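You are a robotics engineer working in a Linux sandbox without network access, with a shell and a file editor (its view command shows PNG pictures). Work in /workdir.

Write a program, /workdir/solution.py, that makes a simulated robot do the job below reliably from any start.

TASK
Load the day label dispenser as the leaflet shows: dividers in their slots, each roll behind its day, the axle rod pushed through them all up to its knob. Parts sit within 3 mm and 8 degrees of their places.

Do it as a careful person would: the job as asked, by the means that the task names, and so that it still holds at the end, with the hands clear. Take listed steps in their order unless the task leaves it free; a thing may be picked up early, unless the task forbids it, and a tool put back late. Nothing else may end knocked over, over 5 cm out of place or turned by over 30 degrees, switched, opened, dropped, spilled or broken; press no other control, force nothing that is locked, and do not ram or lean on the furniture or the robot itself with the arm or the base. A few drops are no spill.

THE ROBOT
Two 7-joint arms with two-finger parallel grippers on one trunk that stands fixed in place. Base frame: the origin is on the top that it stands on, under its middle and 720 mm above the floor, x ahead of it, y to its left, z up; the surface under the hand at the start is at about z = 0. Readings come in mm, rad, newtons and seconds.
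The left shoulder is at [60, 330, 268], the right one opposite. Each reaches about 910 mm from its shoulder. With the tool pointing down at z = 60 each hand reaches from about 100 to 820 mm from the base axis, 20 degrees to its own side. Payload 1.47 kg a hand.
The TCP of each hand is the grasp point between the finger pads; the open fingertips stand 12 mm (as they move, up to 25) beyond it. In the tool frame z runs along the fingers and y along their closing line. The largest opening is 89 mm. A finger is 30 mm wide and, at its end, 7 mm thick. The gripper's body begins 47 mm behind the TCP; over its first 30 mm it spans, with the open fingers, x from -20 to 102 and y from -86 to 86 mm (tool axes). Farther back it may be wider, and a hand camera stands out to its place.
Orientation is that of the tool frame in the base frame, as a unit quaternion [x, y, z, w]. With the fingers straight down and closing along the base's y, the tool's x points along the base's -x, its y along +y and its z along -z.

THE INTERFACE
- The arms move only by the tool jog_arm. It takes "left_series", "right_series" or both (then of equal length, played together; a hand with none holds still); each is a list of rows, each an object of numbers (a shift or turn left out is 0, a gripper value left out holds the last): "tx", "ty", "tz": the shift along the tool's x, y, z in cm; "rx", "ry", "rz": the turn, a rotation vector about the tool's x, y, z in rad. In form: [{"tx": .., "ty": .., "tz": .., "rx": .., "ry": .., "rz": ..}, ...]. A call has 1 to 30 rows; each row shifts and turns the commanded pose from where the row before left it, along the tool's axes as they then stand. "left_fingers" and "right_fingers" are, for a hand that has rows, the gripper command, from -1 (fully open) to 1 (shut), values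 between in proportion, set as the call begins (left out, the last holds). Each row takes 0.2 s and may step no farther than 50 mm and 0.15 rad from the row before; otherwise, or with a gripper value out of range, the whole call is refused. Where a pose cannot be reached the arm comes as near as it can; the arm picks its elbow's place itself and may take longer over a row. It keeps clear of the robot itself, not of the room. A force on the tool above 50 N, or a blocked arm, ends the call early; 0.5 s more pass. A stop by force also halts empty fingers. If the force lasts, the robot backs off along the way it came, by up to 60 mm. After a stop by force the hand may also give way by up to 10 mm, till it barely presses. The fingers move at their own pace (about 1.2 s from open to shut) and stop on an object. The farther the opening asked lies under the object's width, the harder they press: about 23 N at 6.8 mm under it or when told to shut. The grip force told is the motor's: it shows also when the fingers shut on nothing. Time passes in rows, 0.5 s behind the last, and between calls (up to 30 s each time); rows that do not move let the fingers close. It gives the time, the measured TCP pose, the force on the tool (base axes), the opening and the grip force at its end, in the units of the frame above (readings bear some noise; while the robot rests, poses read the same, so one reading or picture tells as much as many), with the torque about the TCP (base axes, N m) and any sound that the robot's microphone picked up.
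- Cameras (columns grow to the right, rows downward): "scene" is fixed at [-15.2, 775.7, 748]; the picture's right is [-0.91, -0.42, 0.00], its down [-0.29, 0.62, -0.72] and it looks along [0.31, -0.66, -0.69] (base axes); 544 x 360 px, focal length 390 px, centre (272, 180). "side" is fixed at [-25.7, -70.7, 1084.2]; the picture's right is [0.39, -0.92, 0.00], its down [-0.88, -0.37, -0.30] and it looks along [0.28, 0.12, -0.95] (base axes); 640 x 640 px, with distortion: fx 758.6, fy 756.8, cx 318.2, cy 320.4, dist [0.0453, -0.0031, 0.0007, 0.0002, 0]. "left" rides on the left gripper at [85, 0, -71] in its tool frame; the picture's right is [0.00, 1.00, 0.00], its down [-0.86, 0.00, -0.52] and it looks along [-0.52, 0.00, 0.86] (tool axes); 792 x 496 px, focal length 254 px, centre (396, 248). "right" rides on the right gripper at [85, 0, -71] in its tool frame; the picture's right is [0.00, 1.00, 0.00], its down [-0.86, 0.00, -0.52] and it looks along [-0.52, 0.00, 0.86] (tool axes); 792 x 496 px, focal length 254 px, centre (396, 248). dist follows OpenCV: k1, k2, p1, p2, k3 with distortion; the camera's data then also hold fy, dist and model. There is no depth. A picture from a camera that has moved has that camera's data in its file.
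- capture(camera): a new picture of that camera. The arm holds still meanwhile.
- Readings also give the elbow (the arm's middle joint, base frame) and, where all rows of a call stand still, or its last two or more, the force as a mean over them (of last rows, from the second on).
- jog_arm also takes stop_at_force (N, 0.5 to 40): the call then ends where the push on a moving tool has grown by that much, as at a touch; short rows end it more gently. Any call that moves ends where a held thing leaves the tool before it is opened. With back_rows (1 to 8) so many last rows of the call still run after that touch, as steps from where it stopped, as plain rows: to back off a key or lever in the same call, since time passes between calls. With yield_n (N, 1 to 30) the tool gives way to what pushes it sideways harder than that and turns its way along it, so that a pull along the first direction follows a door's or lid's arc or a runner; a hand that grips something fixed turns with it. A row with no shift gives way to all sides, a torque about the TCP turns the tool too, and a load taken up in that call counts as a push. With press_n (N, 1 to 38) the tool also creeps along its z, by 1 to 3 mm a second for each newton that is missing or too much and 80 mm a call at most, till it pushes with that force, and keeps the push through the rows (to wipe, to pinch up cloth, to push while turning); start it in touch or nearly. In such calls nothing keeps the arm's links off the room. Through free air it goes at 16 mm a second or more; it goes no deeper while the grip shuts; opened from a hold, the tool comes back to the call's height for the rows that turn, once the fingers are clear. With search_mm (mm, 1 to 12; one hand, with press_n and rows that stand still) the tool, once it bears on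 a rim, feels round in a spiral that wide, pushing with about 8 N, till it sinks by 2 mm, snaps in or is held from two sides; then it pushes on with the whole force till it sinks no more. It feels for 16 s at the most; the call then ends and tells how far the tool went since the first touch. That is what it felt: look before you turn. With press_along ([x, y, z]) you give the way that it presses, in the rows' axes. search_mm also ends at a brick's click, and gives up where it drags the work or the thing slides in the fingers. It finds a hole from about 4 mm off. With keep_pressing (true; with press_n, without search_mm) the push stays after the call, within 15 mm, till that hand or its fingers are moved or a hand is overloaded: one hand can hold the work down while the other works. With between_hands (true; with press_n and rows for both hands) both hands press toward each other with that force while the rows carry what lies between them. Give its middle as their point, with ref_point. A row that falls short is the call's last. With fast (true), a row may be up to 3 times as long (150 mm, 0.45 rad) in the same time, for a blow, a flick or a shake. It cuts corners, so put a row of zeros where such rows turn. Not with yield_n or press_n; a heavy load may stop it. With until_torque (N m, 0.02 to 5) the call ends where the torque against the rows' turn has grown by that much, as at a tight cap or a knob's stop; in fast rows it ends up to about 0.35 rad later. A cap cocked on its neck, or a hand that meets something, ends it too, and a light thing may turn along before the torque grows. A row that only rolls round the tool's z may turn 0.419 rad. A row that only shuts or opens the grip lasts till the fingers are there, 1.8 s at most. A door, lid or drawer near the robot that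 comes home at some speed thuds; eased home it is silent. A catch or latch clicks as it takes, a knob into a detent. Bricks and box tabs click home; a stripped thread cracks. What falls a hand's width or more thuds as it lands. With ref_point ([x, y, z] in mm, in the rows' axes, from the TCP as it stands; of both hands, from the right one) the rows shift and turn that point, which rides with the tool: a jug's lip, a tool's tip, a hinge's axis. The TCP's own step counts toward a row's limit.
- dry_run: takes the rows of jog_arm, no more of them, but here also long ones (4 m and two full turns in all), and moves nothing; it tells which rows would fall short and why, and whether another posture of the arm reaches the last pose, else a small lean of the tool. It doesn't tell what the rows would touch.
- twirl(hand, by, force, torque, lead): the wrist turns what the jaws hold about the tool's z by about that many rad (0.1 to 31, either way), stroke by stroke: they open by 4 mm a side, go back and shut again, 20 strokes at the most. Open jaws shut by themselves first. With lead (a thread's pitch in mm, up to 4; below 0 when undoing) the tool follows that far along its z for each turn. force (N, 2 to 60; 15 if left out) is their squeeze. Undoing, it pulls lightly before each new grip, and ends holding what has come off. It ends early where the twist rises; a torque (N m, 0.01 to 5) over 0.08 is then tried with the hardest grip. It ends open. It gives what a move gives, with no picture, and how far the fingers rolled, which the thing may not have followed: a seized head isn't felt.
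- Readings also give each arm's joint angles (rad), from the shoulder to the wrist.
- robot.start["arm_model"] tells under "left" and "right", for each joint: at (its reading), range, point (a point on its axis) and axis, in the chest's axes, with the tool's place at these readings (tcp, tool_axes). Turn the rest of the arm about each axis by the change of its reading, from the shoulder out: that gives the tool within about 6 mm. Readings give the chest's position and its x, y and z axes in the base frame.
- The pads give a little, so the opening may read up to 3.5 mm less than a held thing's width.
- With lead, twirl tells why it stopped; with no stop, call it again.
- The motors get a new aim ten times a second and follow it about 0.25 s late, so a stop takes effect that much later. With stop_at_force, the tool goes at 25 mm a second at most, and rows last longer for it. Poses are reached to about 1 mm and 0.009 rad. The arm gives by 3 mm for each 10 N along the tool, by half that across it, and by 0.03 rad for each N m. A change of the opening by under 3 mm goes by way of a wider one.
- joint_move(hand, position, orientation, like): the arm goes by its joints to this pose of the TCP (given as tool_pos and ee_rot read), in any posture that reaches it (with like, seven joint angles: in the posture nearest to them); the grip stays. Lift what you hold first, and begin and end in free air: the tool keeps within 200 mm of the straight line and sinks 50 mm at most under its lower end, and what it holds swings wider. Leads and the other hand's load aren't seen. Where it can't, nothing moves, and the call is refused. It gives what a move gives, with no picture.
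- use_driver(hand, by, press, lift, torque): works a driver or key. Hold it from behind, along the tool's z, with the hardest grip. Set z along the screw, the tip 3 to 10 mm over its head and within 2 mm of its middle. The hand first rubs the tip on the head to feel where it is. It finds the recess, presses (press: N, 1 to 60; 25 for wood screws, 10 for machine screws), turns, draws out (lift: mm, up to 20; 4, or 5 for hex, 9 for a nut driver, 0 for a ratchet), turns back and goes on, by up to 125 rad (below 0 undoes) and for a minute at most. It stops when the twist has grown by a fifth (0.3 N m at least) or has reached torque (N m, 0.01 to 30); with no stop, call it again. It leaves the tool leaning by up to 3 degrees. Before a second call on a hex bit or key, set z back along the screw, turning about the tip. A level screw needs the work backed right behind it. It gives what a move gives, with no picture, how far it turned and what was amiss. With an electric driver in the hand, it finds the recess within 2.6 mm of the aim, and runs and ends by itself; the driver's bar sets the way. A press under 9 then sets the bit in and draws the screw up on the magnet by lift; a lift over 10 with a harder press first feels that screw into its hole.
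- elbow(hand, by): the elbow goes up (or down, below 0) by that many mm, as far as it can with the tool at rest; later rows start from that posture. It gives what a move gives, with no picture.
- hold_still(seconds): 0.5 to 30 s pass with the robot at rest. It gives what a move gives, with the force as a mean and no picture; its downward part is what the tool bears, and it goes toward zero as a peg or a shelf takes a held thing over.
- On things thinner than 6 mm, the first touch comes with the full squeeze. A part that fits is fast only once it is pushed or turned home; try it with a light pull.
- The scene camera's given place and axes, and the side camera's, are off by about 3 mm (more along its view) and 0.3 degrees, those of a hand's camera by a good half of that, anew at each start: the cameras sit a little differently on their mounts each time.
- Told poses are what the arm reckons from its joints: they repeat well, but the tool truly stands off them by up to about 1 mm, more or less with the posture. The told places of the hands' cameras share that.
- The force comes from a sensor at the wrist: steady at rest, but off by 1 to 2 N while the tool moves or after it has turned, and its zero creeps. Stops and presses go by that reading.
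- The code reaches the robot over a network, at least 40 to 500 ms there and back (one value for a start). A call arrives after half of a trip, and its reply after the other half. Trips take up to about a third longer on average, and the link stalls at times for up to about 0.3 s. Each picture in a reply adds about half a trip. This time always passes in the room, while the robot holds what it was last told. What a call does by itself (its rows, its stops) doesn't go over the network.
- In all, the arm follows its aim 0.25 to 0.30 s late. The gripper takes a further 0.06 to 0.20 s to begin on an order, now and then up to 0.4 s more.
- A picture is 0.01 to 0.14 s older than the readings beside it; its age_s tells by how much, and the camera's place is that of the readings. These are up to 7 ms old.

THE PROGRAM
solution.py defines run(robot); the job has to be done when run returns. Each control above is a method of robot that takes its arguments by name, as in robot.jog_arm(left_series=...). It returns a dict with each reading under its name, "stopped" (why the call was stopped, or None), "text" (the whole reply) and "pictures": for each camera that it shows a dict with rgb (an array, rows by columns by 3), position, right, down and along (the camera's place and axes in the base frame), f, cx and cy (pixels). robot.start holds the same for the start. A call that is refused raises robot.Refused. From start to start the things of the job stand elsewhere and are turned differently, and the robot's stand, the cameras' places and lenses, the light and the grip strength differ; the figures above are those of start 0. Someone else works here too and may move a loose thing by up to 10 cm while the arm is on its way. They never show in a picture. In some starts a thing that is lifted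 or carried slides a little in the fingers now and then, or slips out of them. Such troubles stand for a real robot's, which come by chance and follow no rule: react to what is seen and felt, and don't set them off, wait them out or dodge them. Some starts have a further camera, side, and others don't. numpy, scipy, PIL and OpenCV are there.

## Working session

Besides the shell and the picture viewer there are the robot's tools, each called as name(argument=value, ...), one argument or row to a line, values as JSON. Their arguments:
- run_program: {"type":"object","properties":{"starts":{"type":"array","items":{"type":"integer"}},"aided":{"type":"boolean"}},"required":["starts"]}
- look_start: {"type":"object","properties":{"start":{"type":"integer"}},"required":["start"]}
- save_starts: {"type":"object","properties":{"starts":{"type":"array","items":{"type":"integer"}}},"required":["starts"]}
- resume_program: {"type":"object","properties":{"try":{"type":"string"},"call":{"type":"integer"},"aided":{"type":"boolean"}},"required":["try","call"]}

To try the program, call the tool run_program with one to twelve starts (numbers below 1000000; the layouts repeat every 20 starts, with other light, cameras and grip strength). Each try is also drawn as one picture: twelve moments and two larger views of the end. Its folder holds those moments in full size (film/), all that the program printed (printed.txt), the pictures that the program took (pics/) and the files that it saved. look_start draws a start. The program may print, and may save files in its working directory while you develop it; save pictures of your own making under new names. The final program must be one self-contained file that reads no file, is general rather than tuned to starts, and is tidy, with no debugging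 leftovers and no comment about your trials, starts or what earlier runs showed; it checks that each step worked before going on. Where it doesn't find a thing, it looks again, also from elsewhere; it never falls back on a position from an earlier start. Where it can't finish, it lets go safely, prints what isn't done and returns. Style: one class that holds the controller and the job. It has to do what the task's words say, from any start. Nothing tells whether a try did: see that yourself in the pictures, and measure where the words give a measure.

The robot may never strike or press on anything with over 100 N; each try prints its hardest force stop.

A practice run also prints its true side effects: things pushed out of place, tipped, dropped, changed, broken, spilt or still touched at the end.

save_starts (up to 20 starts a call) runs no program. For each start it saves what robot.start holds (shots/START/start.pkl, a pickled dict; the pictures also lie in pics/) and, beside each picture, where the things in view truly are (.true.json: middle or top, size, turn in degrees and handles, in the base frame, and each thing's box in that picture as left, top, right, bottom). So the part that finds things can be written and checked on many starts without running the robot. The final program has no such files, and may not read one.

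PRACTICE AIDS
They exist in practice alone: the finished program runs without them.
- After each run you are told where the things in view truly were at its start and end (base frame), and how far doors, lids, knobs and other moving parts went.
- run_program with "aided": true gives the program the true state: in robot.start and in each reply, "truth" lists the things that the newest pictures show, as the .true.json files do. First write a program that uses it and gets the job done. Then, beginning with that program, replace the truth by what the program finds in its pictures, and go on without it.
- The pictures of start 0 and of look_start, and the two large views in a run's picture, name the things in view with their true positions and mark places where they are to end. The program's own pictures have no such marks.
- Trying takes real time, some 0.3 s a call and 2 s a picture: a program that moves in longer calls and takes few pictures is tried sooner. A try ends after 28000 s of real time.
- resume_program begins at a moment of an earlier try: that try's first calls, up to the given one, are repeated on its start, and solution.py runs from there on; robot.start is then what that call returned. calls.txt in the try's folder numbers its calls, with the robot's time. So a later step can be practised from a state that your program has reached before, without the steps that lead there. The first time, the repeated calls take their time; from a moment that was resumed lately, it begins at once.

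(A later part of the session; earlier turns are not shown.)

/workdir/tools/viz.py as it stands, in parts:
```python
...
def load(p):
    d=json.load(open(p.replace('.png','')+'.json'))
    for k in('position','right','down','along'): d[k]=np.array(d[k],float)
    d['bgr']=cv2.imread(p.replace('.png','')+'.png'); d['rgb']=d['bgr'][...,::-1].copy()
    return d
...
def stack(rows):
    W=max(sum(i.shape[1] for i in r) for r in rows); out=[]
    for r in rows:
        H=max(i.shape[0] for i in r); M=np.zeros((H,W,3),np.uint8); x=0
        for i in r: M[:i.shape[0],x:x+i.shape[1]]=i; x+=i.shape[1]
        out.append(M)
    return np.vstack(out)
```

View /workdir/tmp/m.png

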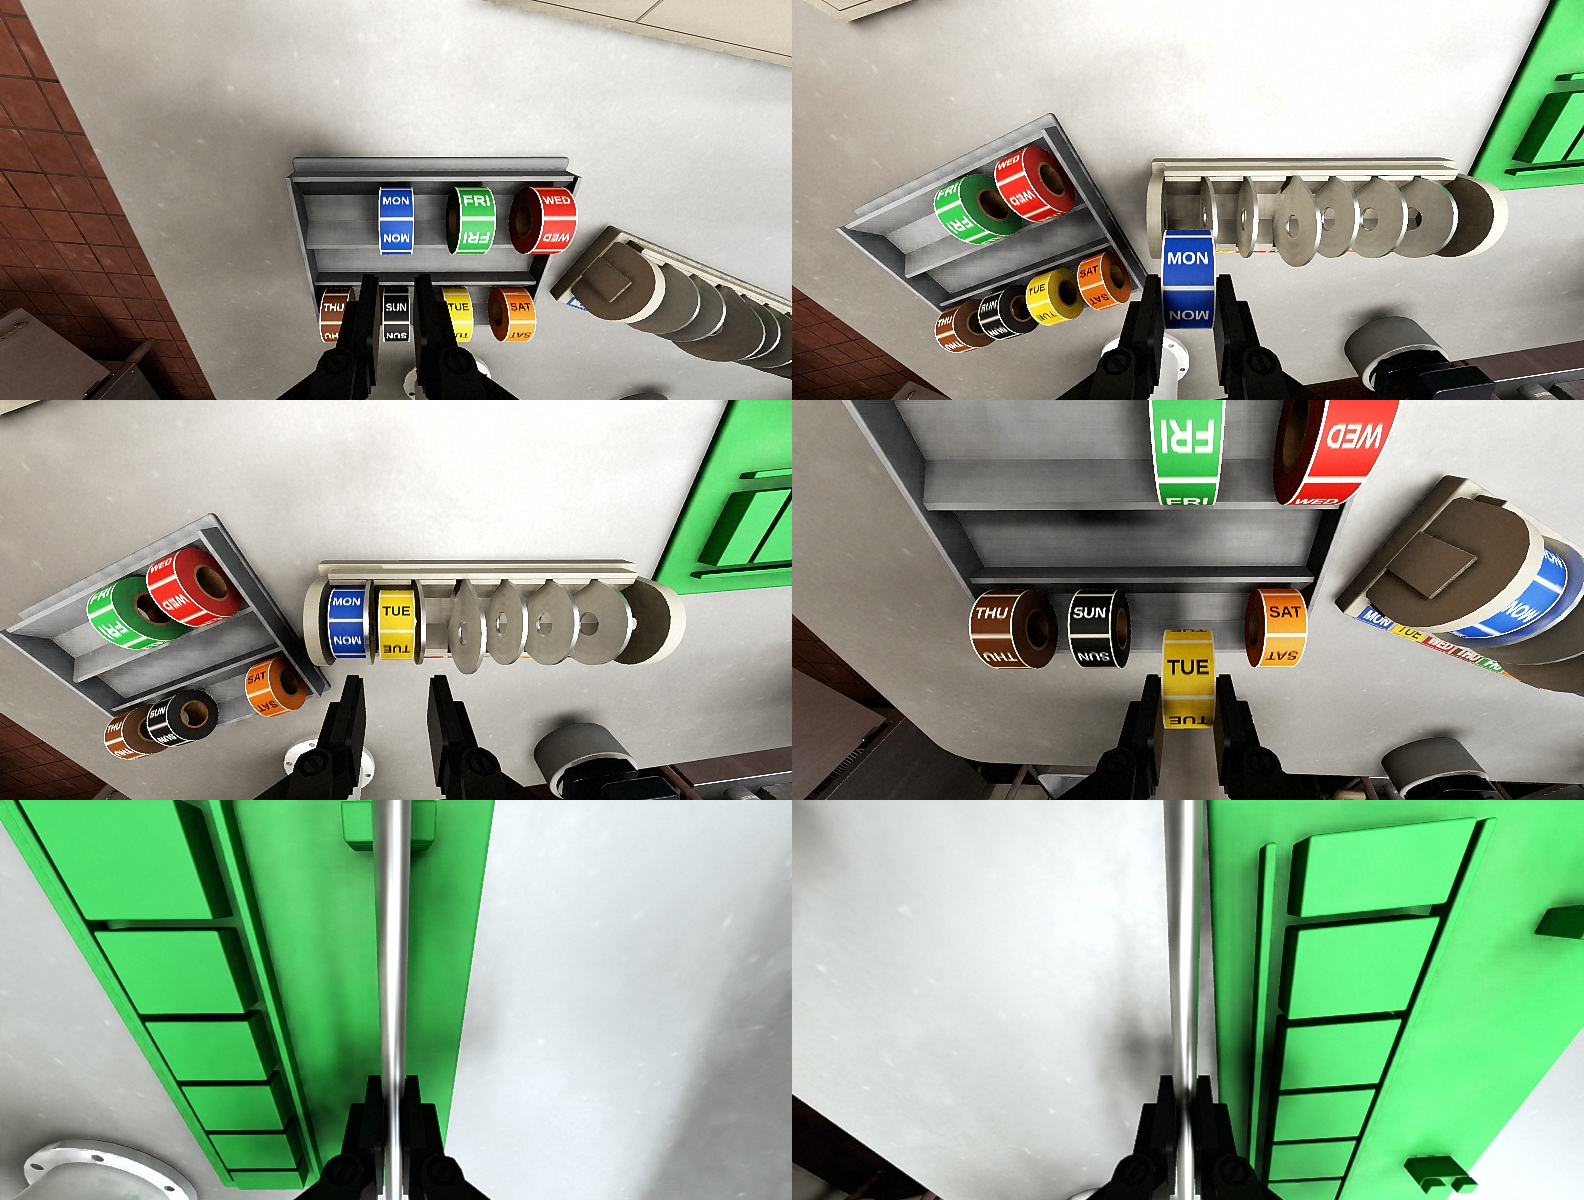

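```bash
cd /workdir; cat > src/1geo.py <<'E'
"""Loads the day label dispenser: six dividers, seven rolls, then the axle rod.

Lengths are in mm and angles in degrees unless a name says otherwise. A pose is a
4 x 4 matrix. Every part has its x axis along the axle. Things are found by fitting
their edges to the pictures of the hand cameras.
"""
from types import SimpleNamespace

import cv2
import numpy as np
from scipy.optimize import linear_sum_assignment
from scipy.spatial import ConvexHull
from scipy.spatial.transform import Rotation

X, Y, Z = np.eye(3)
OPEN = 88.8

PITCH = 33.8
AXLE = 47.0
WALL = 126.4
ROD_LENGTH = 254.0
DAYS = ("Monday", "Tuesday", "Wednesday", "Thursday", "Friday", "Saturday", "Sunday")
DAY_COLOURS = np.array([(30, 75, 200), (240, 215, 30), (215, 35, 35), (115, 60, 35),
                        (35, 170, 70), (245, 130, 25), (30, 30, 30)], float)


def wrap(angle, period=360.0):
    return (angle + period / 2) % period - period / 2


def shift(x=0.0, y=0.0, z=0.0):
    pose = np.eye(4)
    pose[:3, 3] = x, y, z
    return pose


def spin(axis, angle):
    pose = np.eye(4)
    pose[:3, :3] = Rotation.from_rotvec(np.asarray(axis, float) * np.radians(angle)).as_matrix()
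    return pose


def nudge(step):
    """The pose of a shift and a rotation vector in rad."""
    return shift(*step[:3]) @ spin(step[3:6], np.degrees(1.0))


def inverse(pose):
    return np.linalg.inv(pose)


def at(pose, points):
    return np.asarray(points, float) @ pose[:3, :3].T + pose[:3, 3]


def yaw_of(pose):
    return np.degrees(np.arctan2(pose[1, 0], pose[0, 0]))


def gap(a, b):
    return np.linalg.norm(a[:3, 3] - b[:3, 3])


def tool(point, heading=0.0, lean=0.0):
    """A tool pose with the fingers down, the camera toward heading and the wrist leaning that way."""
    return shift(*point) @ spin(Z, heading) @ spin(X, 180) @ spin(Y, -lean)


def finger_reach(opening):
    """How far the fingertips stand beyond the TCP."""
    return np.sqrt(55 ** 2 - (35.5 - (OPEN - opening) / 2) ** 2) - 29.7


def line(a, b, count, dark=(0, 0, 0)):
    """Edge points as rows of place, direction and the side known to be darker."""
    a, b = np.array(a, float), np.array(b, float)
    share = (np.arange(count)[:, None] + 0.75) / (count + 0.5)
    return np.hstack([a + share * (b - a), np.tile(np.r_[(b - a) / np.linalg.norm(b - a), dark], (count, 1))])


def arc(x, z, radius, start, end, count):
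    angle = np.radians(start + (end - start) * (np.arange(count) + 0.5) / count)
    c, s, o = np.cos(angle), np.sin(angle), np.zeros(count)
    return np.column_stack([x + o, radius * c, z + radius * s, o, -s, c, o, o, o])


def prism(profile, x0, x1):
    return np.array([(x, y, z) for x in (x0, x1) for y, z in profile], float)


def block(x0, x1, y0, y1, z0, z1):
    return prism([(y0, z0), (y1, z0), (y1, z1), (y0, z1)], x0, x1)


def round_profile(z, radius, end=360):
    return [(radius * np.cos(a), z + radius * np.sin(a)) for a in np.radians(np.arange(0, end + 1, 15))]


def shape(edges, solids, barrels=()):
    """Edges, convex solids that hide what is behind them, and cylinders as (x0, x1, radius, points)."""
    planes = [np.unique(np.round(ConvexHull(s).equations, 4), axis=0) for s in solids]
    return SimpleNamespace(edges=np.vstack(edges), solids=solids, planes=planes, barrels=barrels)


def dispenser_shape():
    """Origin on the table under the middle of the axle, x toward Sunday, the labels at -y."""
    edges, solids = [], [block(-WALL, WALL, -50, 40.6, 0, 20)]
    for side in (-1, 1):
        for x in (side * 116.3, side * WALL):
            edges += [arc(x, AXLE, 32, 0, 180, 18)]
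        edges += [arc(side * 116.3, AXLE, 8, 0, 360, 10), line((side * WALL, -50, 20), (side * WALL, -37, 20), 2),
                  line((side * WALL, -50, 0), (side * WALL, 40.6, 0), 6)]
        solids += [prism(round_profile(AXLE, 32, 180) + [(-32, 0), (32, 0)], side * 116.3, side * WALL),
                   block(-116.3, 116.3, side * 32.6, side * 36.7, 0, 37),
                   prism([(side * 12, 20), (side * 32.6, 20), (side * 32.6, 37), (side * 29, 37)], -116.3, 116.3)]
        for x in (np.arange(7) - 3) * PITCH:
            edges += [line((x - 13, side * y, z), (x + 13, side * y, z), 2) for y, z in ((12, 20), (29, 37), (36.7, 37))]
            edges += [line((x + side * 15.1, -48.5, 20), (x + side * 15.1, -39.1, 20), 2, -side * X),
                      line((x - 15, side * 4.7 - 43.8, 20), (x + 15, side * 4.7 - 43.8, 20), 2, -side * Y)]
        for x in (np.arange(6) - 2.5) * PITCH:
            edges += [line((x + u * 1.8, side * 12, 20), (x + u * 2.8, side * 29, 37), 4, -u * X) for u in (-1, 1)]
    edges += [arc(WALL, AXLE, 8, 0, 360, 10), line((-116, 40.6, 20), (116, 40.6, 20), 14)]
    edges += [line((-WALL, y, 0), (WALL, y, 0), 14) for y in (-50, 40.6)]
    return shape(edges, solids)


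def divider_shape():
    """Origin in the middle of the hole, the flat side at -z."""
    edges = []
    for x in (-1.5, 1.5):
        edges += [arc(x, 0, 32, 0, 180, 26), arc(x, 0, 9, 0, 360, 10), line((x, -27, -27), (x, 27, -27), 8)]
        edges += [line((x, y, -22), (x, y, 0), 4) for y in (-32, 32)]
    return shape(edges, [prism(round_profile(0, 32, 180) + [(-32, -24), (-29, -27), (29, -27), (32, -24)], -1.5, 1.5)])


def roll_shape():
    edges = [arc(x, 0, radius, 0, 360, count) for x in (-12.5, 12.5) for radius, count in ((27, 40), (12.7, 14))]
    return shape(edges, [prism(round_profile(0, 27), -12.5, 12.5)], [(-12.5, 12.5, 27, 8)])


def rod_shape():
    """Origin where the shaft meets the knob, the tip at -x."""
    edges = [arc(x, 0, 12, 0, 360, 20) for x in (0, 20)]
    solids = [prism(round_profile(0, 12), 0, 20), prism(round_profile(0, 4), 8 - ROD_LENGTH, 0)]
    return shape(edges, solids, [(8 - ROD_LENGTH, 0, 4, 40), (0, 20, 12, 6)])


def rack_shape():
    """Origin on the table under the middle of the row of dividers, the rod at +y."""
    edges = [line((side * 150, -55, 8), (side * 150, 135, 8), 24, -side * X) for side in (-1, 1)]
    edges += [line((-150, 40 + side * 95, 8), (150, 40 + side * 95, 8), 36, -side * Y) for side in (-1, 1)]
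    solids = [block(-150, 150, -55, 135, 0, 8), block(-125, 125, -25.5, 25.5, 8, 22)]
    for x in (-86, 69):
        for y in (85, 105):
            corners = [(x - 5, y - 5, 36), (x + 5, y - 5, 36), (x + 5, y + 5, 36), (x - 5, y + 5, 36)]
            edges += [line(corners[k - 1], corners[k], 2) for k in range(4)]
            solids += [block(x - 5, x + 5, y - 5, y + 5, 8, 36)]
    return shape(edges, solids)


DISPENSER, DIVIDER, ROLL, ROD, RACK = dispenser_shape(), divider_shape(), roll_shape(), rod_shape(), rack_shape()


class Setback(Exception):
    """A step cannot be finished."""


E
cat > src/3vis.py <<'E'
    # Seeing

    def view_of(self, hand, picture, opening):
        """A picture with its told camera pose and the pixels that the own fingers leave free."""
        told = shift(*picture["position"])
        told[:3, :3] = np.column_stack([picture["right"], picture["down"], picture["along"]])
        image = cv2.GaussianBlur(np.asarray(picture["rgb"], np.float32), (0, 0), 0.6)
        view = SimpleNamespace(hand=hand, told=told, image=image, f=picture["f"], maps={},
                               centre=np.array([picture["cx"], picture["cy"]]) - 0.5)
        free = np.zeros(image.shape[:2], np.uint8)
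        free[6:445, 6:-6] = 1
        camera = shift(85, 0, -71) @ spin(Y, -31.2) @ spin(Z, 90)
        for side in (-1, 1):
            inner, tip = side * (opening / 2 - 2), finger_reach(opening)
            for part in (block(-17, 17, inner, inner + side * 17, tip - 45, tip + 4),
                         np.vstack([block(-20, 20, inner, inner + side * 30, tip - 45, tip - 35),
                                    block(-20, 20, inner, inner + side * 50, -50, -47)])):
                seen = at(inverse(camera), part)
                pixels = view.centre + view.f * seen[:, :2] / seen[:, 2:]
                cv2.fillConvexPoly(free, cv2.convexHull(pixels.astype(np.int32)), 0)
        view.free = free > 0
        return view

    def camera(self, view):
        return view.told @ self.mount[view.hand]

    def project(self, view, pose, points):
        seen = at(inverse(self.camera(view)) @ pose, points)
        return view.centre + view.f * seen[:, :2] / np.maximum(seen[:, 2:], 1.0)

    def in_sight(self, view, pose, points, things):
        """Which points are in the picture and behind none of the things, given as (shape, pose)."""
        column, row = self.project(view, pose, points).T
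        height, width = view.free.shape
        clear = view.free[np.clip(row, 0, height - 1).astype(int), np.clip(column, 0, width - 1).astype(int)]
        for form, place in things:
            eye = at(inverse(place), self.camera(view)[:3, 3])
            rays = at(inverse(place) @ pose, points) - eye
            for planes in form.planes:
                outside, rate = planes[:, :3] @ eye + planes[:, 3] + 0.35, rays @ planes[:, :3].T + 1e-9
                enter = np.where(rate < 0, -outside / rate, 0).max(1)
                leave = np.where(rate > 0, -outside / rate, 1).min(1)
                clear &= np.maximum(enter, 0) >= np.minimum(leave, 1)
        return clear

    def outline(self, view, form, pose):
        """The edges of a shape together with the contours of its cylinders."""
        eye = at(inverse(pose), self.camera(view)[:3, 3])
        edges = [form.edges]
        for x0, x1, radius, count in form.barrels:
            spread = np.arccos(min(1.0, radius / np.hypot(eye[1], eye[2])))
            for angle in np.arctan2(eye[2], eye[1]) + np.array([-spread, spread]):
                y, z = radius * np.cos(angle), radius * np.sin(angle)
                edges.append(line((x0, y, z), (x1, y, z), count))
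        return np.vstack(edges)

    def match(self, view, pose, edges, reach):
        """For each edge point the normal, and the offset along it to the best edge in the picture (px)."""
        pixels = self.project(view, pose, edges[:, :3])
        along = self.project(view, pose, edges[:, :3] + 0.1 * edges[:, 3:6]) - pixels
        along /= np.linalg.norm(along, axis=1, keepdims=True) + 1e-9
        normal = along[:, ::-1] * (-1, 1)
        darker = np.sign(((self.project(view, pose, edges[:, :3] + 0.1 * edges[:, 6:]) - pixels) * normal).sum(1))
        steps = np.arange(-reach - 1, reach + 1.01, 0.5)
        strips = []
        for aside in (-1.2, 0, 1.2):
            grid = (pixels[:, None] + steps[:, None] * normal[:, None] + aside * along[:, None]).astype(np.float32)
            strips.append(cv2.remap(view.image, grid[..., 0], grid[..., 1], cv2.INTER_LINEAR))
        profile = sum(strips) / 3
        change = profile[:, 2:] - profile[:, :-2]
        strength = np.linalg.norm(change, axis=2)
        crossing = np.linalg.norm(strips[2] - strips[0], axis=2)[:, 2:-2] / 2.4
        before, middle, after = strength[:, :-2], strength[:, 1:-1], strength[:, 2:]
        peak = (middle >= before) & (middle > after) & (middle > 8) & (crossing < 0.45 * middle)
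        peak &= change[:, 1:-1].sum(2) * darker[:, None] <= 0
        merit = peak * np.sqrt(middle) * np.exp(-0.7 * (steps[2:-2] / reach) ** 2)
        best = np.arange(len(edges)), merit.argmax(1)
        bend = np.minimum(before[best] - 2 * middle[best] + after[best], -1e-6)
        offset = steps[2:-2][best[1]] + np.clip(0.25 * (before[best] - after[best]) / bend, -0.25, 0.25)
        return normal, offset, peak[best]

    def fit(self, views, form, pose, slack, others=(), reach=5.0, calibrate=False):
        """Moves a shape until its edges lie on those of the pictures.

        slack is how far it is expected to be off, along and about its own axes. With
        calibrate the camera's mount is corrected too. The result holds the pose, the
        number of edge points in sight and the share of them that was found.
        """
        spread = np.r_[slack[:3], np.radians(slack[3:]), np.repeat((2.5, 0.004), 3) * calibrate] + 1e-6
        moved, hand = np.zeros(12), views[0].hand
        for turn, span in enumerate(np.maximum(reach * np.array([1, 1, 0.7, 0.5, 0.4, 0.3, 0, 0]), 1.5)):
            if turn in (0, 4):
                outlines = [self.outline(view, form, pose) for view in views]
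                outlines = [edges[self.in_sight(view, pose, edges[:, :3], [(form, pose), *others])]
                            for view, edges in zip(views, outlines)]
            rows, offsets = [np.zeros((0, 12))], [np.zeros(0)]
            for view, edges in zip(views, outlines):
                if len(edges):
                    normal, offset, found = self.match(view, pose, edges, span)
                    relative, points, normal = inverse(self.camera(view)) @ pose, edges[found, :3], normal[found]
                    seen = at(relative, points)
                    pull = np.column_stack([normal, -(normal * seen[:, :2]).sum(1) / seen[:, 2]]) * view.f / seen[:, 2:]
                    own = pull @ relative[:3, :3]
                    rows.append(np.hstack([own, np.cross(points, own), -pull, -np.cross(seen, pull)]))
                    offsets.append(offset[found])
            rows, offsets, step = np.vstack(rows) * spread, np.concatenate(offsets), np.zeros(12)
            for _ in range(3):
                weighted = rows.T / (1 + ((offsets - rows @ step) / (0.3 * span)) ** 2)
                step = np.linalg.solve(weighted @ rows + np.eye(12), weighted @ offsets - moved)
            moved += step
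            pose = pose @ nudge((step * spread)[:6])
            if calibrate:
                self.mount[hand] = self.mount[hand] @ nudge((step * spread)[6:])
        count = sum(map(len, outlines))
        hits = int((abs(offsets - rows @ step) < 0.7).sum())
        return SimpleNamespace(pose=pose, count=count, hits=hits, share=hits / max(count, 25))

    def edge_maps(self, view, radius):
        """For eight directions, how surely an edge of that direction lies within the radius (px)."""
        if radius not in view.maps:
            dx, dy = (cv2.Sobel(view.image, -1, k, 1 - k, scale=1 / 8) for k in (1, 0))
            a, b = (dx * dx - dy * dy).sum(2), 2 * (dx * dy).sum(2)
            strength = np.clip((np.hypot(a, b) ** 0.5 - 5) / 12, 0, 1) * view.free
            direction = np.degrees(np.arctan2(b, a)) / 2 + 90
            disc = cv2.getStructuringElement(cv2.MORPH_ELLIPSE, (2 * radius + 1,) * 2)
            maps = []
            for k in range(8):
                chosen = cv2.blur(strength * (abs(wrap(direction - 22.5 * k, 180)) < 17), (3, 3))
                maps.append(cv2.blur(cv2.dilate(np.minimum(2 * chosen, 1), disc), (radius, radius)))
            maps = np.array(maps, np.float32)
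            view.maps[radius] = (maps - 0.6 * maps.mean(0)) * view.free
        return view.maps[radius]

    def scan(self, view, form, rest, region, yaws, step, count):
        """The likeliest places of a shape that rests as given, over a region (x0, x1, y0, y1) and yaws."""
        camera = self.camera(view)
        xs, ys = np.arange(region[0], region[1] + 1, step), np.arange(region[2], region[3] + 1, step)
        cells = np.stack([*np.meshgrid(xs, ys, indexing="ij"), np.zeros((len(xs), len(ys)))], -1)
        middle = cells.mean((0, 1))
        maps = self.edge_maps(view, int(np.clip(round(0.7 * step * view.f / (camera[2, 3] - rest[2, 3])), 2, 7)))
        bases = at(inverse(camera), cells.reshape(-1, 3)).astype(np.float32).T[:, :, None]
        scores = []
        for yaw in yaws:
            pose = spin(Z, yaw) @ rest
            edges = self.outline(view, form, shift(*middle) @ pose)
            above = SimpleNamespace(**{**vars(view), "free": np.ones((1, 1), bool)})
            edges = edges[self.in_sight(above, shift(*middle) @ pose, edges[:, :3], [(form, shift(*middle) @ pose)])]
            edges = edges[np.linspace(0, len(edges) - 1, min(len(edges), 130)).astype(int)]
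            x, y, z = bases + (at(pose, edges[:, :3]) @ camera[:3, :3]).astype(np.float32).T[:, None]
            tx, ty, tz = (edges[:, 3:6] @ pose[:3, :3].T @ camera[:3, :3]).astype(np.float32).T
            x, y = x / np.maximum(z, 1), y / np.maximum(z, 1)
            direction = (np.arctan2(ty - y * tz, tx - x * tz) * (8 / np.pi) + 8.5).astype(np.int32) & 7
            column = np.clip(view.f * x + float(view.centre[0] + 0.5), 0, maps.shape[2] - 1).astype(np.int32)
            row = np.clip(view.f * y + float(view.centre[1] + 0.5), 0, maps.shape[1] - 1).astype(np.int32)
            scores.append(maps[direction, row, column].mean(1).reshape(len(xs), len(ys)))
        scores, poses = np.array(scores), []
        for _ in range(count):
            k, i, j = np.unravel_index(scores.argmax(), scores.shape)
            poses.append(shift(xs[i], ys[j]) @ spin(Z, yaws[k]) @ rest)
            scores[max(k - 3, 0):k + 4, max(i - 2, 0):i + 3, max(j - 2, 0):j + 3] = -1
        return poses

    def colour(self, view, pose, points, things):
        """The median colour at those points that are in sight, or None."""
        points = points[self.in_sight(view, pose, points, things)]
        if len(points) < 8:
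            return None
        column, row = np.round(self.project(view, pose, points)).astype(int).T
        return np.median(view.image[row, column], axis=0)

E
cat > tools/off.py <<'E'
import sys,json,time,pickle; sys.path.insert(0,'/workdir/tools')
src=open('/workdir/src/1geo.py').read()+'class V:\n'+open('/workdir/src/3vis.py').read()
exec(src)
import viz
from viz import stack
def mk():
    s=V(); s.mount={'left':np.eye(4),'right':np.eye(4)}; return s
def lv(s,p,w=88.8):
    return s.view_of('left' if 'left' in p else 'right',viz.load(p),w)
def run_views(s,run):
    import glob
    L=json.load(open(run+'/log.json')); F=sorted(f for f in glob.glob(run+'/pics/*.png') if not f.split('/')[-1].startswith('000'))
    C=[r for r in L if r['name']=='capture']; out=[]
    for r,f in zip(C,F):
        h='left' if 'left' in f else 'right'; out.append((r['tag'],f,r,h))
    return out
def ov(s,v,items,others=(),crop=None,k=2):
    im=cv2.resize(v.image[...,::-1].clip(0,255).astype(np.uint8),None,fx=k,fy=k,interpolation=cv2.INTER_CUBIC)
    for form,pose in items:
        e=s.outline(v,form,pose); e=e[s.in_sight(v,pose,e[:,:3],[(form,pose),*others])]
        if not len(e): continue
        n,o,f=s.match(v,pose,e,1.5)
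        for u,g in zip(s.project(v,pose,e[:,:3]),f&(abs(o)<.7)):
            cv2.circle(im,(int(((u[0]+.5)*k-.5)*16),int(((u[1]+.5)*k-.5)*16)),20,(255,255,0) if g else (255,0,255),-1,cv2.LINE_AA,4)
    if crop: im=im[int(crop[1]*k):int(crop[3]*k),int(crop[0]*k):int(crop[2]*k)]
    return im
def P(T): return np.round([*T[:3,3],yaw_of(T)],2).tolist()
def M(T): return np.round([*T[:3,3],*np.degrees(Rotation.from_matrix(T[:3,:3]).as_rotvec())],2).tolist()
E
cat > tmp/t1.py <<'E'
exec(open('tools/off.py').read())
ims=[]
for run in('runs/008_start0','runs/008_start23'):
    s=mk(); W=run_views(s,run)
    for tag,f,r,h in W[:2]:
        v=lv(s,f); t=time.time()
        c=s.scan(v,DISPENSER,np.eye(4),(130,400,-80,260),np.arange(0,360,3.),5,12); t1=time.time()
        F=[s.fit([v],DISPENSER,p,(4,4,0,0,0,3)) for p in c]
        print(tag,h,round(t1-t,1),round(time.time()-t1,1),[t for t in r['truth'] if 'disp' in t[0]]); 
        for k in np.argsort([-x.share for x in F])[:4]: print('  ',k,P(F[k].pose),F[k].count,round(F[k].share,2))
        best=max(F,key=lambda x:x.share)
    cal=[lv(s,f) for tag,f,r,h in W[2:5]]
    F=s.fit(cal,DISPENSER,best.pose,(4,4,0,0,0,3),calibrate=True); print(P(F.pose),F.share,M(s.mount['right']))
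    F=s.fit(cal,DISPENSER,F.pose,(4,4,0,0,0,3),calibrate=True); print(P(F.pose),F.share,M(s.mount['right']))
    ims.append(ov(s,cal[1],[(DISPENSER,F.pose)],crop=(200,60,600,400)))
    v=lv(s,W[0][1]); t=time.time(); c=s.scan(v,RACK,np.eye(4),(120,380,-380,-60),np.arange(0,360,3.),6,8)
    F=[s.fit([v],RACK,p,(4,4,0,0,0,3)) for p in c]; print(time.time()-t,[(P(x.pose),round(x.share,2)) for x in F[:4]])
    b=max(F,key=lambda x:x.share).pose
    im=ov(s,v,[(RACK,b),(ROD,b@shift(117,96,28))]+[(DIVIDER,b@shift((i-2.5)*40,0,35)) for i in range(6)],crop=(200,60,600,400)); ims.append(im)
cv2.imwrite('tmp/m.png',stack([ims[:2],ims[2:]]))
E
python3 tmp/t1.py
```

```text
survey right 1.7 0.1 [['label dispenser', [240.0, 161.0, 40.0], 164.0, 0]]
   2 [239.48, 154.67, -0.0, 164.33] 287 0.39
   0 [240.07, 163.33, -0.0, 165.39] 249 0.35
   6 [239.56, 154.68, 0.0, -15.63] 341 0.33
   1 [239.81, 160.16, -0.0, -14.36] 316 0.33
survey left 1.7 0.1 [['label dispenser', [240.0, 161.0, 40.0], 164.0, 0]]
   0 [237.27, 159.02, -0.0, -15.43] 223 0.72
   1 [237.37, 158.92, -0.0, 164.48] 269 0.68
   2 [270.07, 149.99, 0.0, -15.49] 245 0.58
   3 [270.07, 149.88, 0.0, 164.46] 291 0.55
[239.78, 156.02, -0.0, -15.68] 0.7319698600645855 [1.28, -0.87, 4.51, 0.01, 0.05, -0.01]
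[239.77, 156.02, -0.0, -15.67] 0.7319698600645855 [1.28, -0.92, 4.52, -0.0, 0.05, -0.02]
1.0360946655273438 [([238.74, -206.02, -0.0, -100.79], 0.47), ([316.76, -223.7, -0.0, 79.18], 0.45), ([320.74, -202.86, -0.0, 79.18], 0.29), ([241.57, -191.03, -0.0, -100.81], 0.27)]
survey right 1.7 0.1 [['label dispenser', [282.0, 141.0, 40.0], 58.0, 0]]
   0 [278.84, 141.5, -0.0, 58.21] 277 0.53
   1 [278.92, 141.34, -0.0, -121.8] 245 0.5
   4 [296.52, 170.22, 0.0, 58.23] 239 0.46
   2 [260.94, 113.05, -0.0, 58.16] 292 0.4
survey left 1.7 0.1 [['label dispenser', [282.0, 141.0, 40.0], 58.0, 0]]
   0 [280.67, 142.44, -0.0, 57.73] 332 0.56
   1 [280.67, 142.31, -0.0, -122.27] 322 0.47
   3 [262.39, 113.49, -0.0, 57.76] 331 0.46
   6 [244.3, 84.83, -0.0, 57.77] 325 0.39
[278.48, 144.54, -0.0, 57.92] 0.7035445757250268 [-0.17, 0.18, -1.83, -0.27, -0.05, -0.01]
[278.49, 144.52, -0.0, 57.92] 0.7078410311493019 [-0.08, -0.28, -1.83, -0.37, -0.07, -0.02]
1.0119943618774414 [([215.04, -159.57, 0.0, -89.03], 0.54), ([295.04, -158.08, -0.0, 91.0], 0.43), ([295.43, -180.45, -0.0, 90.96], 0.29), ([215.8, -200.89, -0.0, -88.92], 0.28)]
```

View /workdir/tmp/m.png

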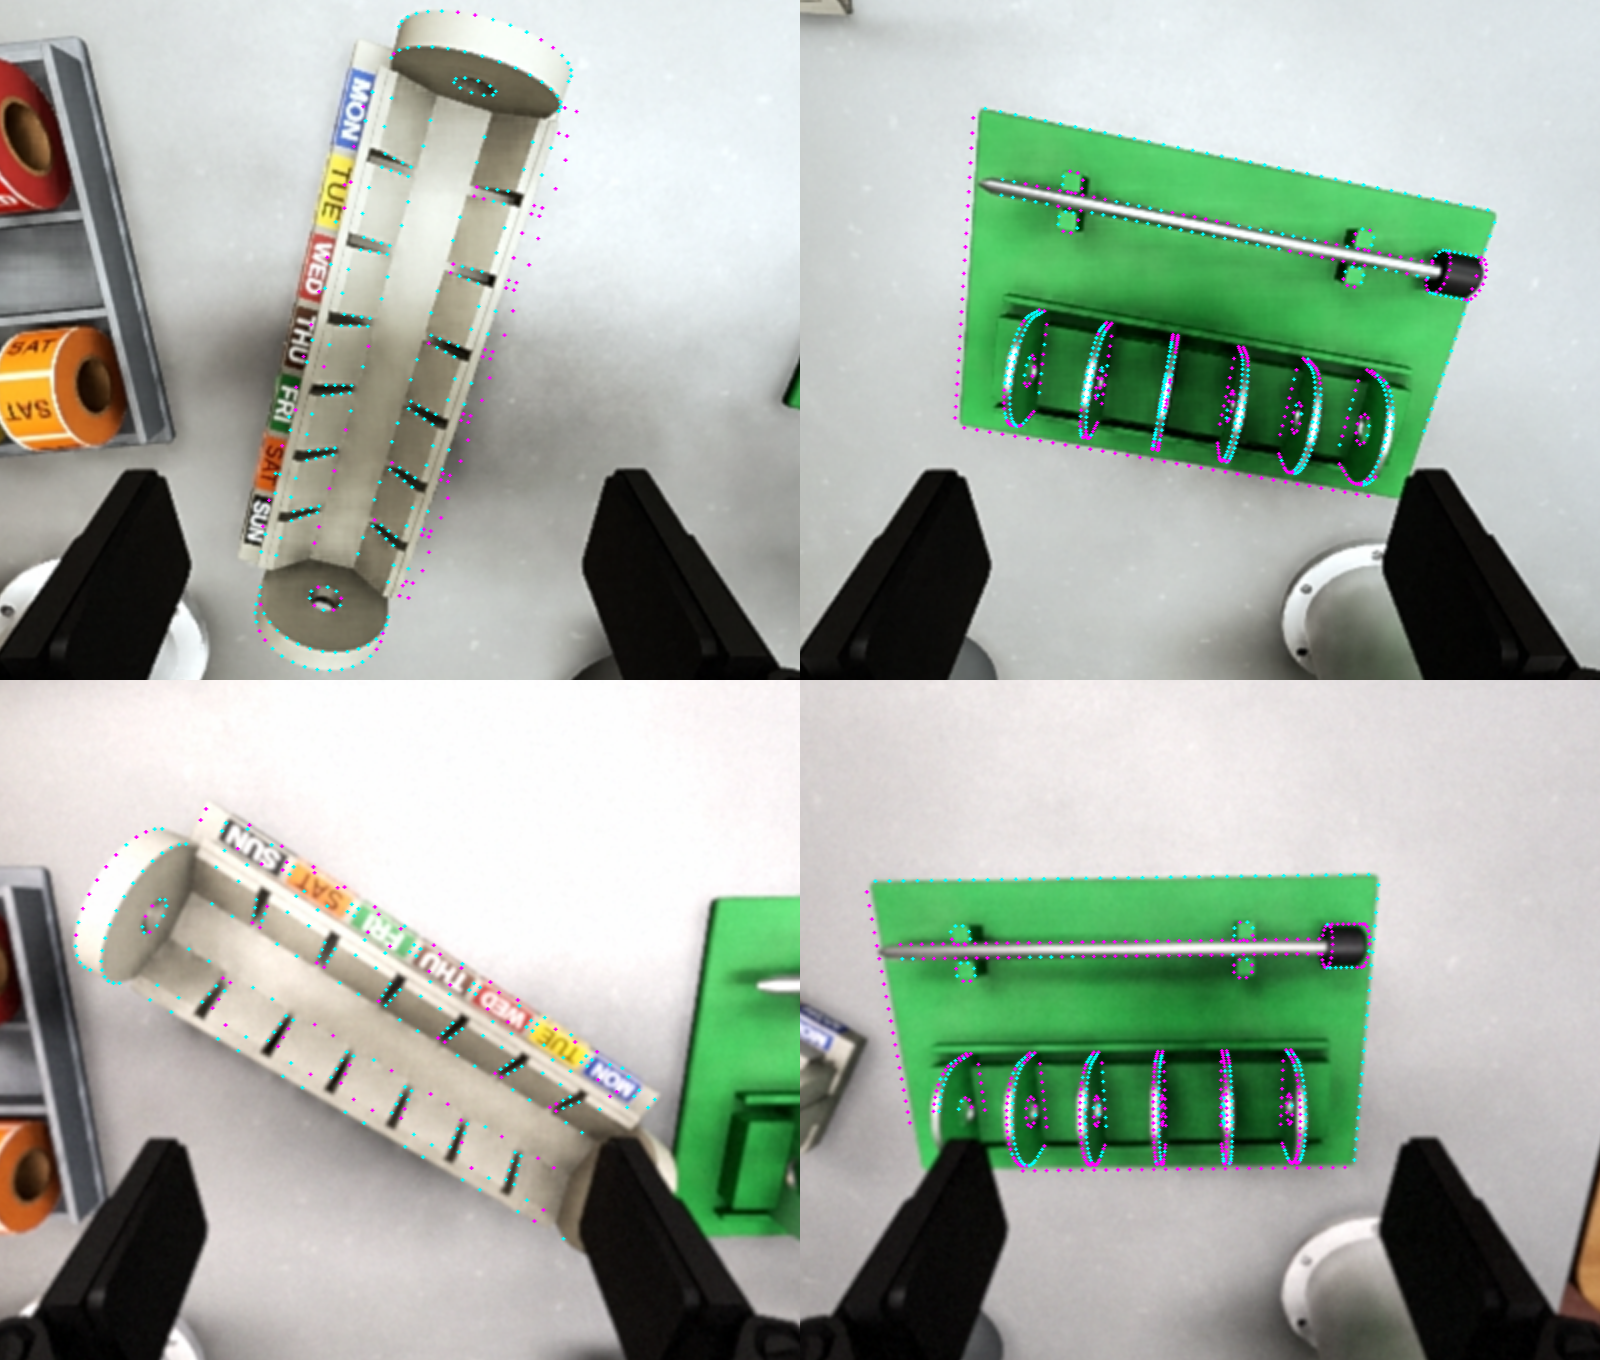

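```bash
cd /workdir; cat > tmp/t2.py <<'E'
exec(open('tools/off.py').read())
def tune(s,jobs,build,par,rounds=4,reach=3):
    # jobs: list of (views,pose,slack,others)
    names=list(par); x=np.array([par[k] for k in names],float)
    for it in range(rounds):
        form=build(**dict(zip(names,x))); forms=[build(**dict(zip(names,x+0.05*np.eye(len(x))[k]))) for k in range(len(x))]
        H=np.eye(len(x))*0.02; g=np.zeros(len(x)); hit=[0,0]
        for j,(views,pose,slack,others) in enumerate(jobs):
            F=s.fit(views,form,pose,slack,others,reach=reach); pose=F.pose; jobs[j]=(views,pose,slack,others); hit[0]+=F.hits; hit[1]+=F.count
            Js=[];os=[]
            for v in views:
                e=s.outline(v,form,pose); k=s.in_sight(v,pose,e[:,:3],[(form,pose),*others])
                if not k.any(): continue
                n,o,f=s.match(v,pose,e[k],reach if it<2 else 1.5); u=s.project(v,pose,e[k,:3])
                J=[((s.project(v,pose,s.outline(v,fm,pose)[k,:3])-u)*n).sum(1)/0.05 for fm in forms]
                sp=np.r_[slack[:3],np.radians(slack[3:])]
                J+=[((s.project(v,pose@nudge(np.eye(6)[q]*sp*0.01),e[k,:3])-u)*n).sum(1)/0.01 for q in range(6)]
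                Js.append(np.array(J).T[f]); os.append(o[f])
            if not Js: continue
            J=np.vstack(Js);o=np.concatenate(os); w=1/(1+(o/(1 if it<2 else .4))**2); A=(J.T*w)@J; b=(J.T*w)@o; n=len(x); A[n:,n:]+=np.eye(6)
            K=A[:n,n:]@np.linalg.inv(A[n:,n:]); H+=A[:n,:n]-K@A[n:,:n]; g+=b[:n]-K@b[n:]
        x=x+np.linalg.solve(H,g)
    print(dict(zip(names,np.round(x,2).tolist())),'sd',np.round(0.4*np.sqrt(np.diag(np.linalg.inv(H))),2),round(hit[0]/hit[1],2))
    return build(**dict(zip(names,x)))
def rack(hx,hy,z,x0,x1,fy,fs,fz):
    edges = [line((side * hx, 40-hy, z), (side * hx, 40+hy, z), 24, -side * X) for side in (-1, 1)]
    edges += [line((-hx, 40 + side * hy, z), (hx, 40 + side * hy, z), 36, -side * Y) for side in (-1, 1)]
    solids = [block(-hx, hx, 40-hy, 40+hy, 0, z)]
    for x in (x0,x1):
        for y in (fy-fs,fy+fs):
            corners = [(x - 5, y - 5, fz), (x + 5, y - 5, fz), (x + 5, y + 5, fz), (x - 5, y + 5, fz)]
            edges += [line(corners[k - 1], corners[k], 2) for k in range(4)]
            solids += [block(x - 5, x + 5, y - 5, y + 5, 8, fz)]
    return shape(edges, solids)
def rod(kl,kr,r,L,ct,cr):
    edges = [arc(x, 0, kr, 0, 360, 20) for x in (0, kl)]+[line((-L,u*cr,0),(-L+ct,u*r,0),4) for u in(-1,1)]+[line((-L,-cr,0),(-L,cr,0),1)]
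    return shape(edges, [prism(round_profile(0, kr), 0, kl), prism(round_profile(0, r), ct - L, 0)], [(ct - L, 0, r, 40), (0, kl, kr, 6)])
def roll(R,w,c):
    edges = [arc(x, 0, radius, 0, 360, count) for x in (-w, w) for radius, count in ((R, 40), (c, 14))]
    return shape(edges, [prism(round_profile(0, R), -w, w)], [(-w, w, R, 8)])
if __name__=='__main__':
  for run,yaw,dp in(('runs/008_start0',-100.7,(239.8,156,164.3)),('runs/008_start23',-89,(278.5,144.5,57.9))):
    s=mk(); W=run_views(s,run); T={}
    for tag,f,r,h in W: T.setdefault((tag,h),[]).append((lv(s,f,r[h+'_grip_width']),r))
    G=lambda tag,h:[v for v,r in T[tag,h]]
    F=s.fit(G('cal','right')+G('over dispenser','right'),DISPENSER,shift(*dp[:2])@spin(Z,dp[2]),(4,4,0,0,0,3),calibrate=True)
    F=s.fit(G('cal','right')+G('over dispenser','right')+G('survey','right'),DISPENSER,F.pose,(4,4,0,0,0,3),calibrate=True); print(P(F.pose),F.share,M(s.mount['right']))
    r=T['survey','right'][0][1]; D=np.array([t[1] for t in r['truth'] if t[0]=='divider']); b=shift(*D.mean(0)[:2])@spin(Z,yaw)
    vs=G('survey','right')+G('rack','right')+G('rod view','right')+G('rod hover','right')+[G(f'div{i} {k}','right')[0] for i in range(6) for k in('hover','lifted')]
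    jobs=[(vs,b,(4,4,0,0,0,3),[(ROD,b@shift(117,96,28))])]
    fm=tune(s,jobs,rack,dict(hx=150,hy=95,z=6,x0=-86,x1=69,fy=95,fs=10,fz=36),6); B=jobs[0][1]; print('div row in rack',M(inverse(B)@b))
    vs=G('survey','right')+G('rack','right')+G('rod view','right')+G('rod hover','right')
    jobs=[(vs,B@shift(117,95,28),(4,2,2,0,1,1),[(fm,B)])]
    tune(s,jobs,rod,dict(kl=20,kr=12,r=4,L=254,ct=8,cr=1),6); print('rod in rack',M(inverse(B)@jobs[0][1]))
    for i in range(6):
        F=s.fit(G('rack','right')+G(f'div{i} hover','right'),DIVIDER,B@shift((i-2.5)*40,0,35),(2,2,2,0,3,.5),[(RACK,B)]); print(i,M(inverse(B)@F.pose),round(F.share,2))
    r=T['cal','left'][0][1]; t=[t for t in r['truth'] if 'disp' in t[0]][0]; d=shift(*t[1][:2])@spin(Z,t[2])@shift(2,4.3)
    oth=[(DIVIDER,d@shift((i-2.5)*PITCH,0,AXLE)) for i in range(6)]
    for _ in range(2): F=s.fit(G('cal','left'),DISPENSER,d,(4,4,0,0,0,3),oth,calibrate=True); d=F.pose; print(P(d),F.share,M(s.mount['left']))
    r=T['survey','left'][0][1]; jobs=[]; R={t[0][:3]:shift(*t[1])@spin(Z,t[2]+90) for t in r['truth'] if 'label roll' in t[0]}
    for k,n in enumerate(DAYS):
        if (f'roll{k} hover','left') in T: jobs.append((G('survey','left')+[G(f'roll{j} hover','left')[0] for j in range(k+1)],R[n[:3].lower()],(2,2,2,0,1,2),[(ROLL,R[m[:3].lower()]) for m in DAYS[k+1:]]))
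    tune(s,jobs,roll,dict(R=27,w=12.5,c=12.7),5); print([M(inverse(R[n[:3].lower()])@j[1])[:3] for n,j in zip(DAYS,jobs)])
E
python3 tmp/t2.py
```

```text
[239.81, 156.02, -0.0, 164.38] 0.8113083497698882 [1.0, -0.65, 4.48, 0.06, 0.11, -0.06]
{'hx': 149.11, 'hy': 94.53, 'z': 6.94, 'x0': -88.69, 'x1': 69.56, 'fy': 94.23, 'fs': 9.46, 'fz': 30.87} sd [0.04 0.04 0.05 0.07 0.06 0.05 0.03 0.11] 0.7
div row in rack [-0.72, -1.49, -0.0, 0.0, 0.0, 0.04]
{'kl': 19.75, 'kr': 11.85, 'r': 3.25, 'L': 253.74, 'ct': 5.93, 'cr': -1.48} sd [0.16 0.08 0.02 0.51 0.81 0.68] 0.69
rod in rack [115.05, 94.42, 27.19, -0.0, 0.5, 0.14]
0 [-100.45, -0.08, 34.86, -0.0, -1.62, -0.01] 0.73
1 [-60.48, 0.22, 35.05, -0.0, -1.58, 0.04] 0.74
2 [-20.59, 0.01, 34.82, -0.0, -1.67, 0.01] 0.78
3 [19.18, 0.54, 35.33, 0.0, -1.57, 0.12] 0.76
4 [59.26, 0.14, 34.98, -0.0, -1.68, 0.12] 0.74
5 [99.76, -0.79, 33.5, 0.0, -0.07, -0.12] 0.65
[251.3, 111.47, -0.0, -105.75] 0.693939393939394 [-0.73, -0.6, -2.47, 0.17, 0.13, 0.04]
[251.27, 111.46, -0.0, -105.76] 0.6903323262839879 [-1.05, -0.3, -2.5, 0.23, 0.2, 0.07]
{'R': 26.61, 'w': 12.61, 'c': 12.47} sd [0.02 0.01 0.05] 0.74
[[0.51, -1.06, -0.98], [0.69, -0.7, 0.53], [0.98, -0.1, 0.68], [1.78, 0.43, -1.3], [0.55, -0.63, 0.7], [1.08, -1.12, 0.58], [0.52, -0.77, -0.29]]
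[278.52, 144.62, -0.0, 57.78] 0.6913985554826001 [-0.07, 0.07, -1.81, -0.29, -0.1, 0.16]Traceback (most recent call last):
  File "/workdir/tmp/t2.py", line 49, in <module>
    vs=G('survey','right')+G('rack','right')+G('rod view','right')+G('rod hover','right')+[G(f'div{i} {k}','right')[0] for i in range(6) for k in('hover','lifted')]
                                             ~^^^^^^^^^^^^^^^^^^^^
  File "/workdir/tmp/t2.py", line 45, in <lambda>
    G=lambda tag,h:[v for v,r in T[tag,h]]
                                 ~^^^^^^^
KeyError: ('rod view', 'right')
```

```bash
cd /workdir; cp src/3vis.py tmp/3vis.bak; sed -i "s/for run,yaw,dp in((\(.*\)),('runs\/008_start23'.*/for run,yaw,dp in((\1),):/" tmp/t2.py; python3 - <<'E'
s=open('src/3vis.py').read()
s=s.replace('''image = cv2.GaussianBlur(np.asarray(picture["rgb"], np.float32), (0, 0), 0.6)''','''image = cv2.GaussianBlur(np.asarray(picture["rgb"], np.float32) ** 2 / 255, (0, 0), 0.6)''')
open('src/3vis.py','w').write(s)
E
python3 tmp/t2.py; cp tmp/3vis.bak src/3vis.py
```

```text
[239.81, 156.02, -0.0, 164.37] 0.819197896120973 [0.98, -0.74, 4.52, 0.04, 0.11, -0.05]
{'hx': 149.14, 'hy': 94.57, 'z': 6.93, 'x0': -89.07, 'x1': 69.89, 'fy': 94.27, 'fs': 9.64, 'fz': 30.36} sd [0.04 0.04 0.05 0.07 0.06 0.07 0.06 0.09] 0.68
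div row in rack [-0.72, -1.44, -0.0, 0.0, 0.0, 0.04]
{'kl': 19.89, 'kr': 11.98, 'r': 3.21, 'L': 254.11, 'ct': 6.68, 'cr': -1.94} sd [0.18 0.1  0.02 0.57 0.84 0.72] 0.64
rod in rack [115.17, 94.38, 26.86, -0.0, 0.66, 0.13]
0 [-100.47, -0.09, 34.84, -0.0, -1.64, -0.02] 0.65
1 [-60.47, 0.11, 34.96, -0.0, -1.62, 0.02] 0.63
2 [-20.62, 0.02, 34.83, -0.0, -1.65, 0.0] 0.71
3 [19.19, 0.44, 35.19, -0.0, -1.59, 0.09] 0.67
4 [59.2, 0.14, 34.93, -0.0, -1.55, 0.09] 0.68
5 [99.75, -0.84, 33.76, 0.0, -0.06, -0.11] 0.6
[251.3, 111.44, -0.0, -105.77] 0.6227272727272727 [-0.7, -0.61, -2.44, 0.17, 0.12, 0.04]
[251.27, 111.44, -0.0, -105.77] 0.6217851739788199 [-0.98, -0.29, -2.48, 0.24, 0.19, 0.06]
{'R': 26.63, 'w': 12.72, 'c': 12.36} sd [0.02 0.01 0.09] 0.7
[[0.59, -1.02, -0.41], [0.71, -0.13, -0.39], [0.85, -0.1, 0.88], [1.29, -0.26, 0.46], [0.56, -0.66, 0.83], [0.98, -0.98, 0.77], [0.5, -1.11, 0.21]]
```

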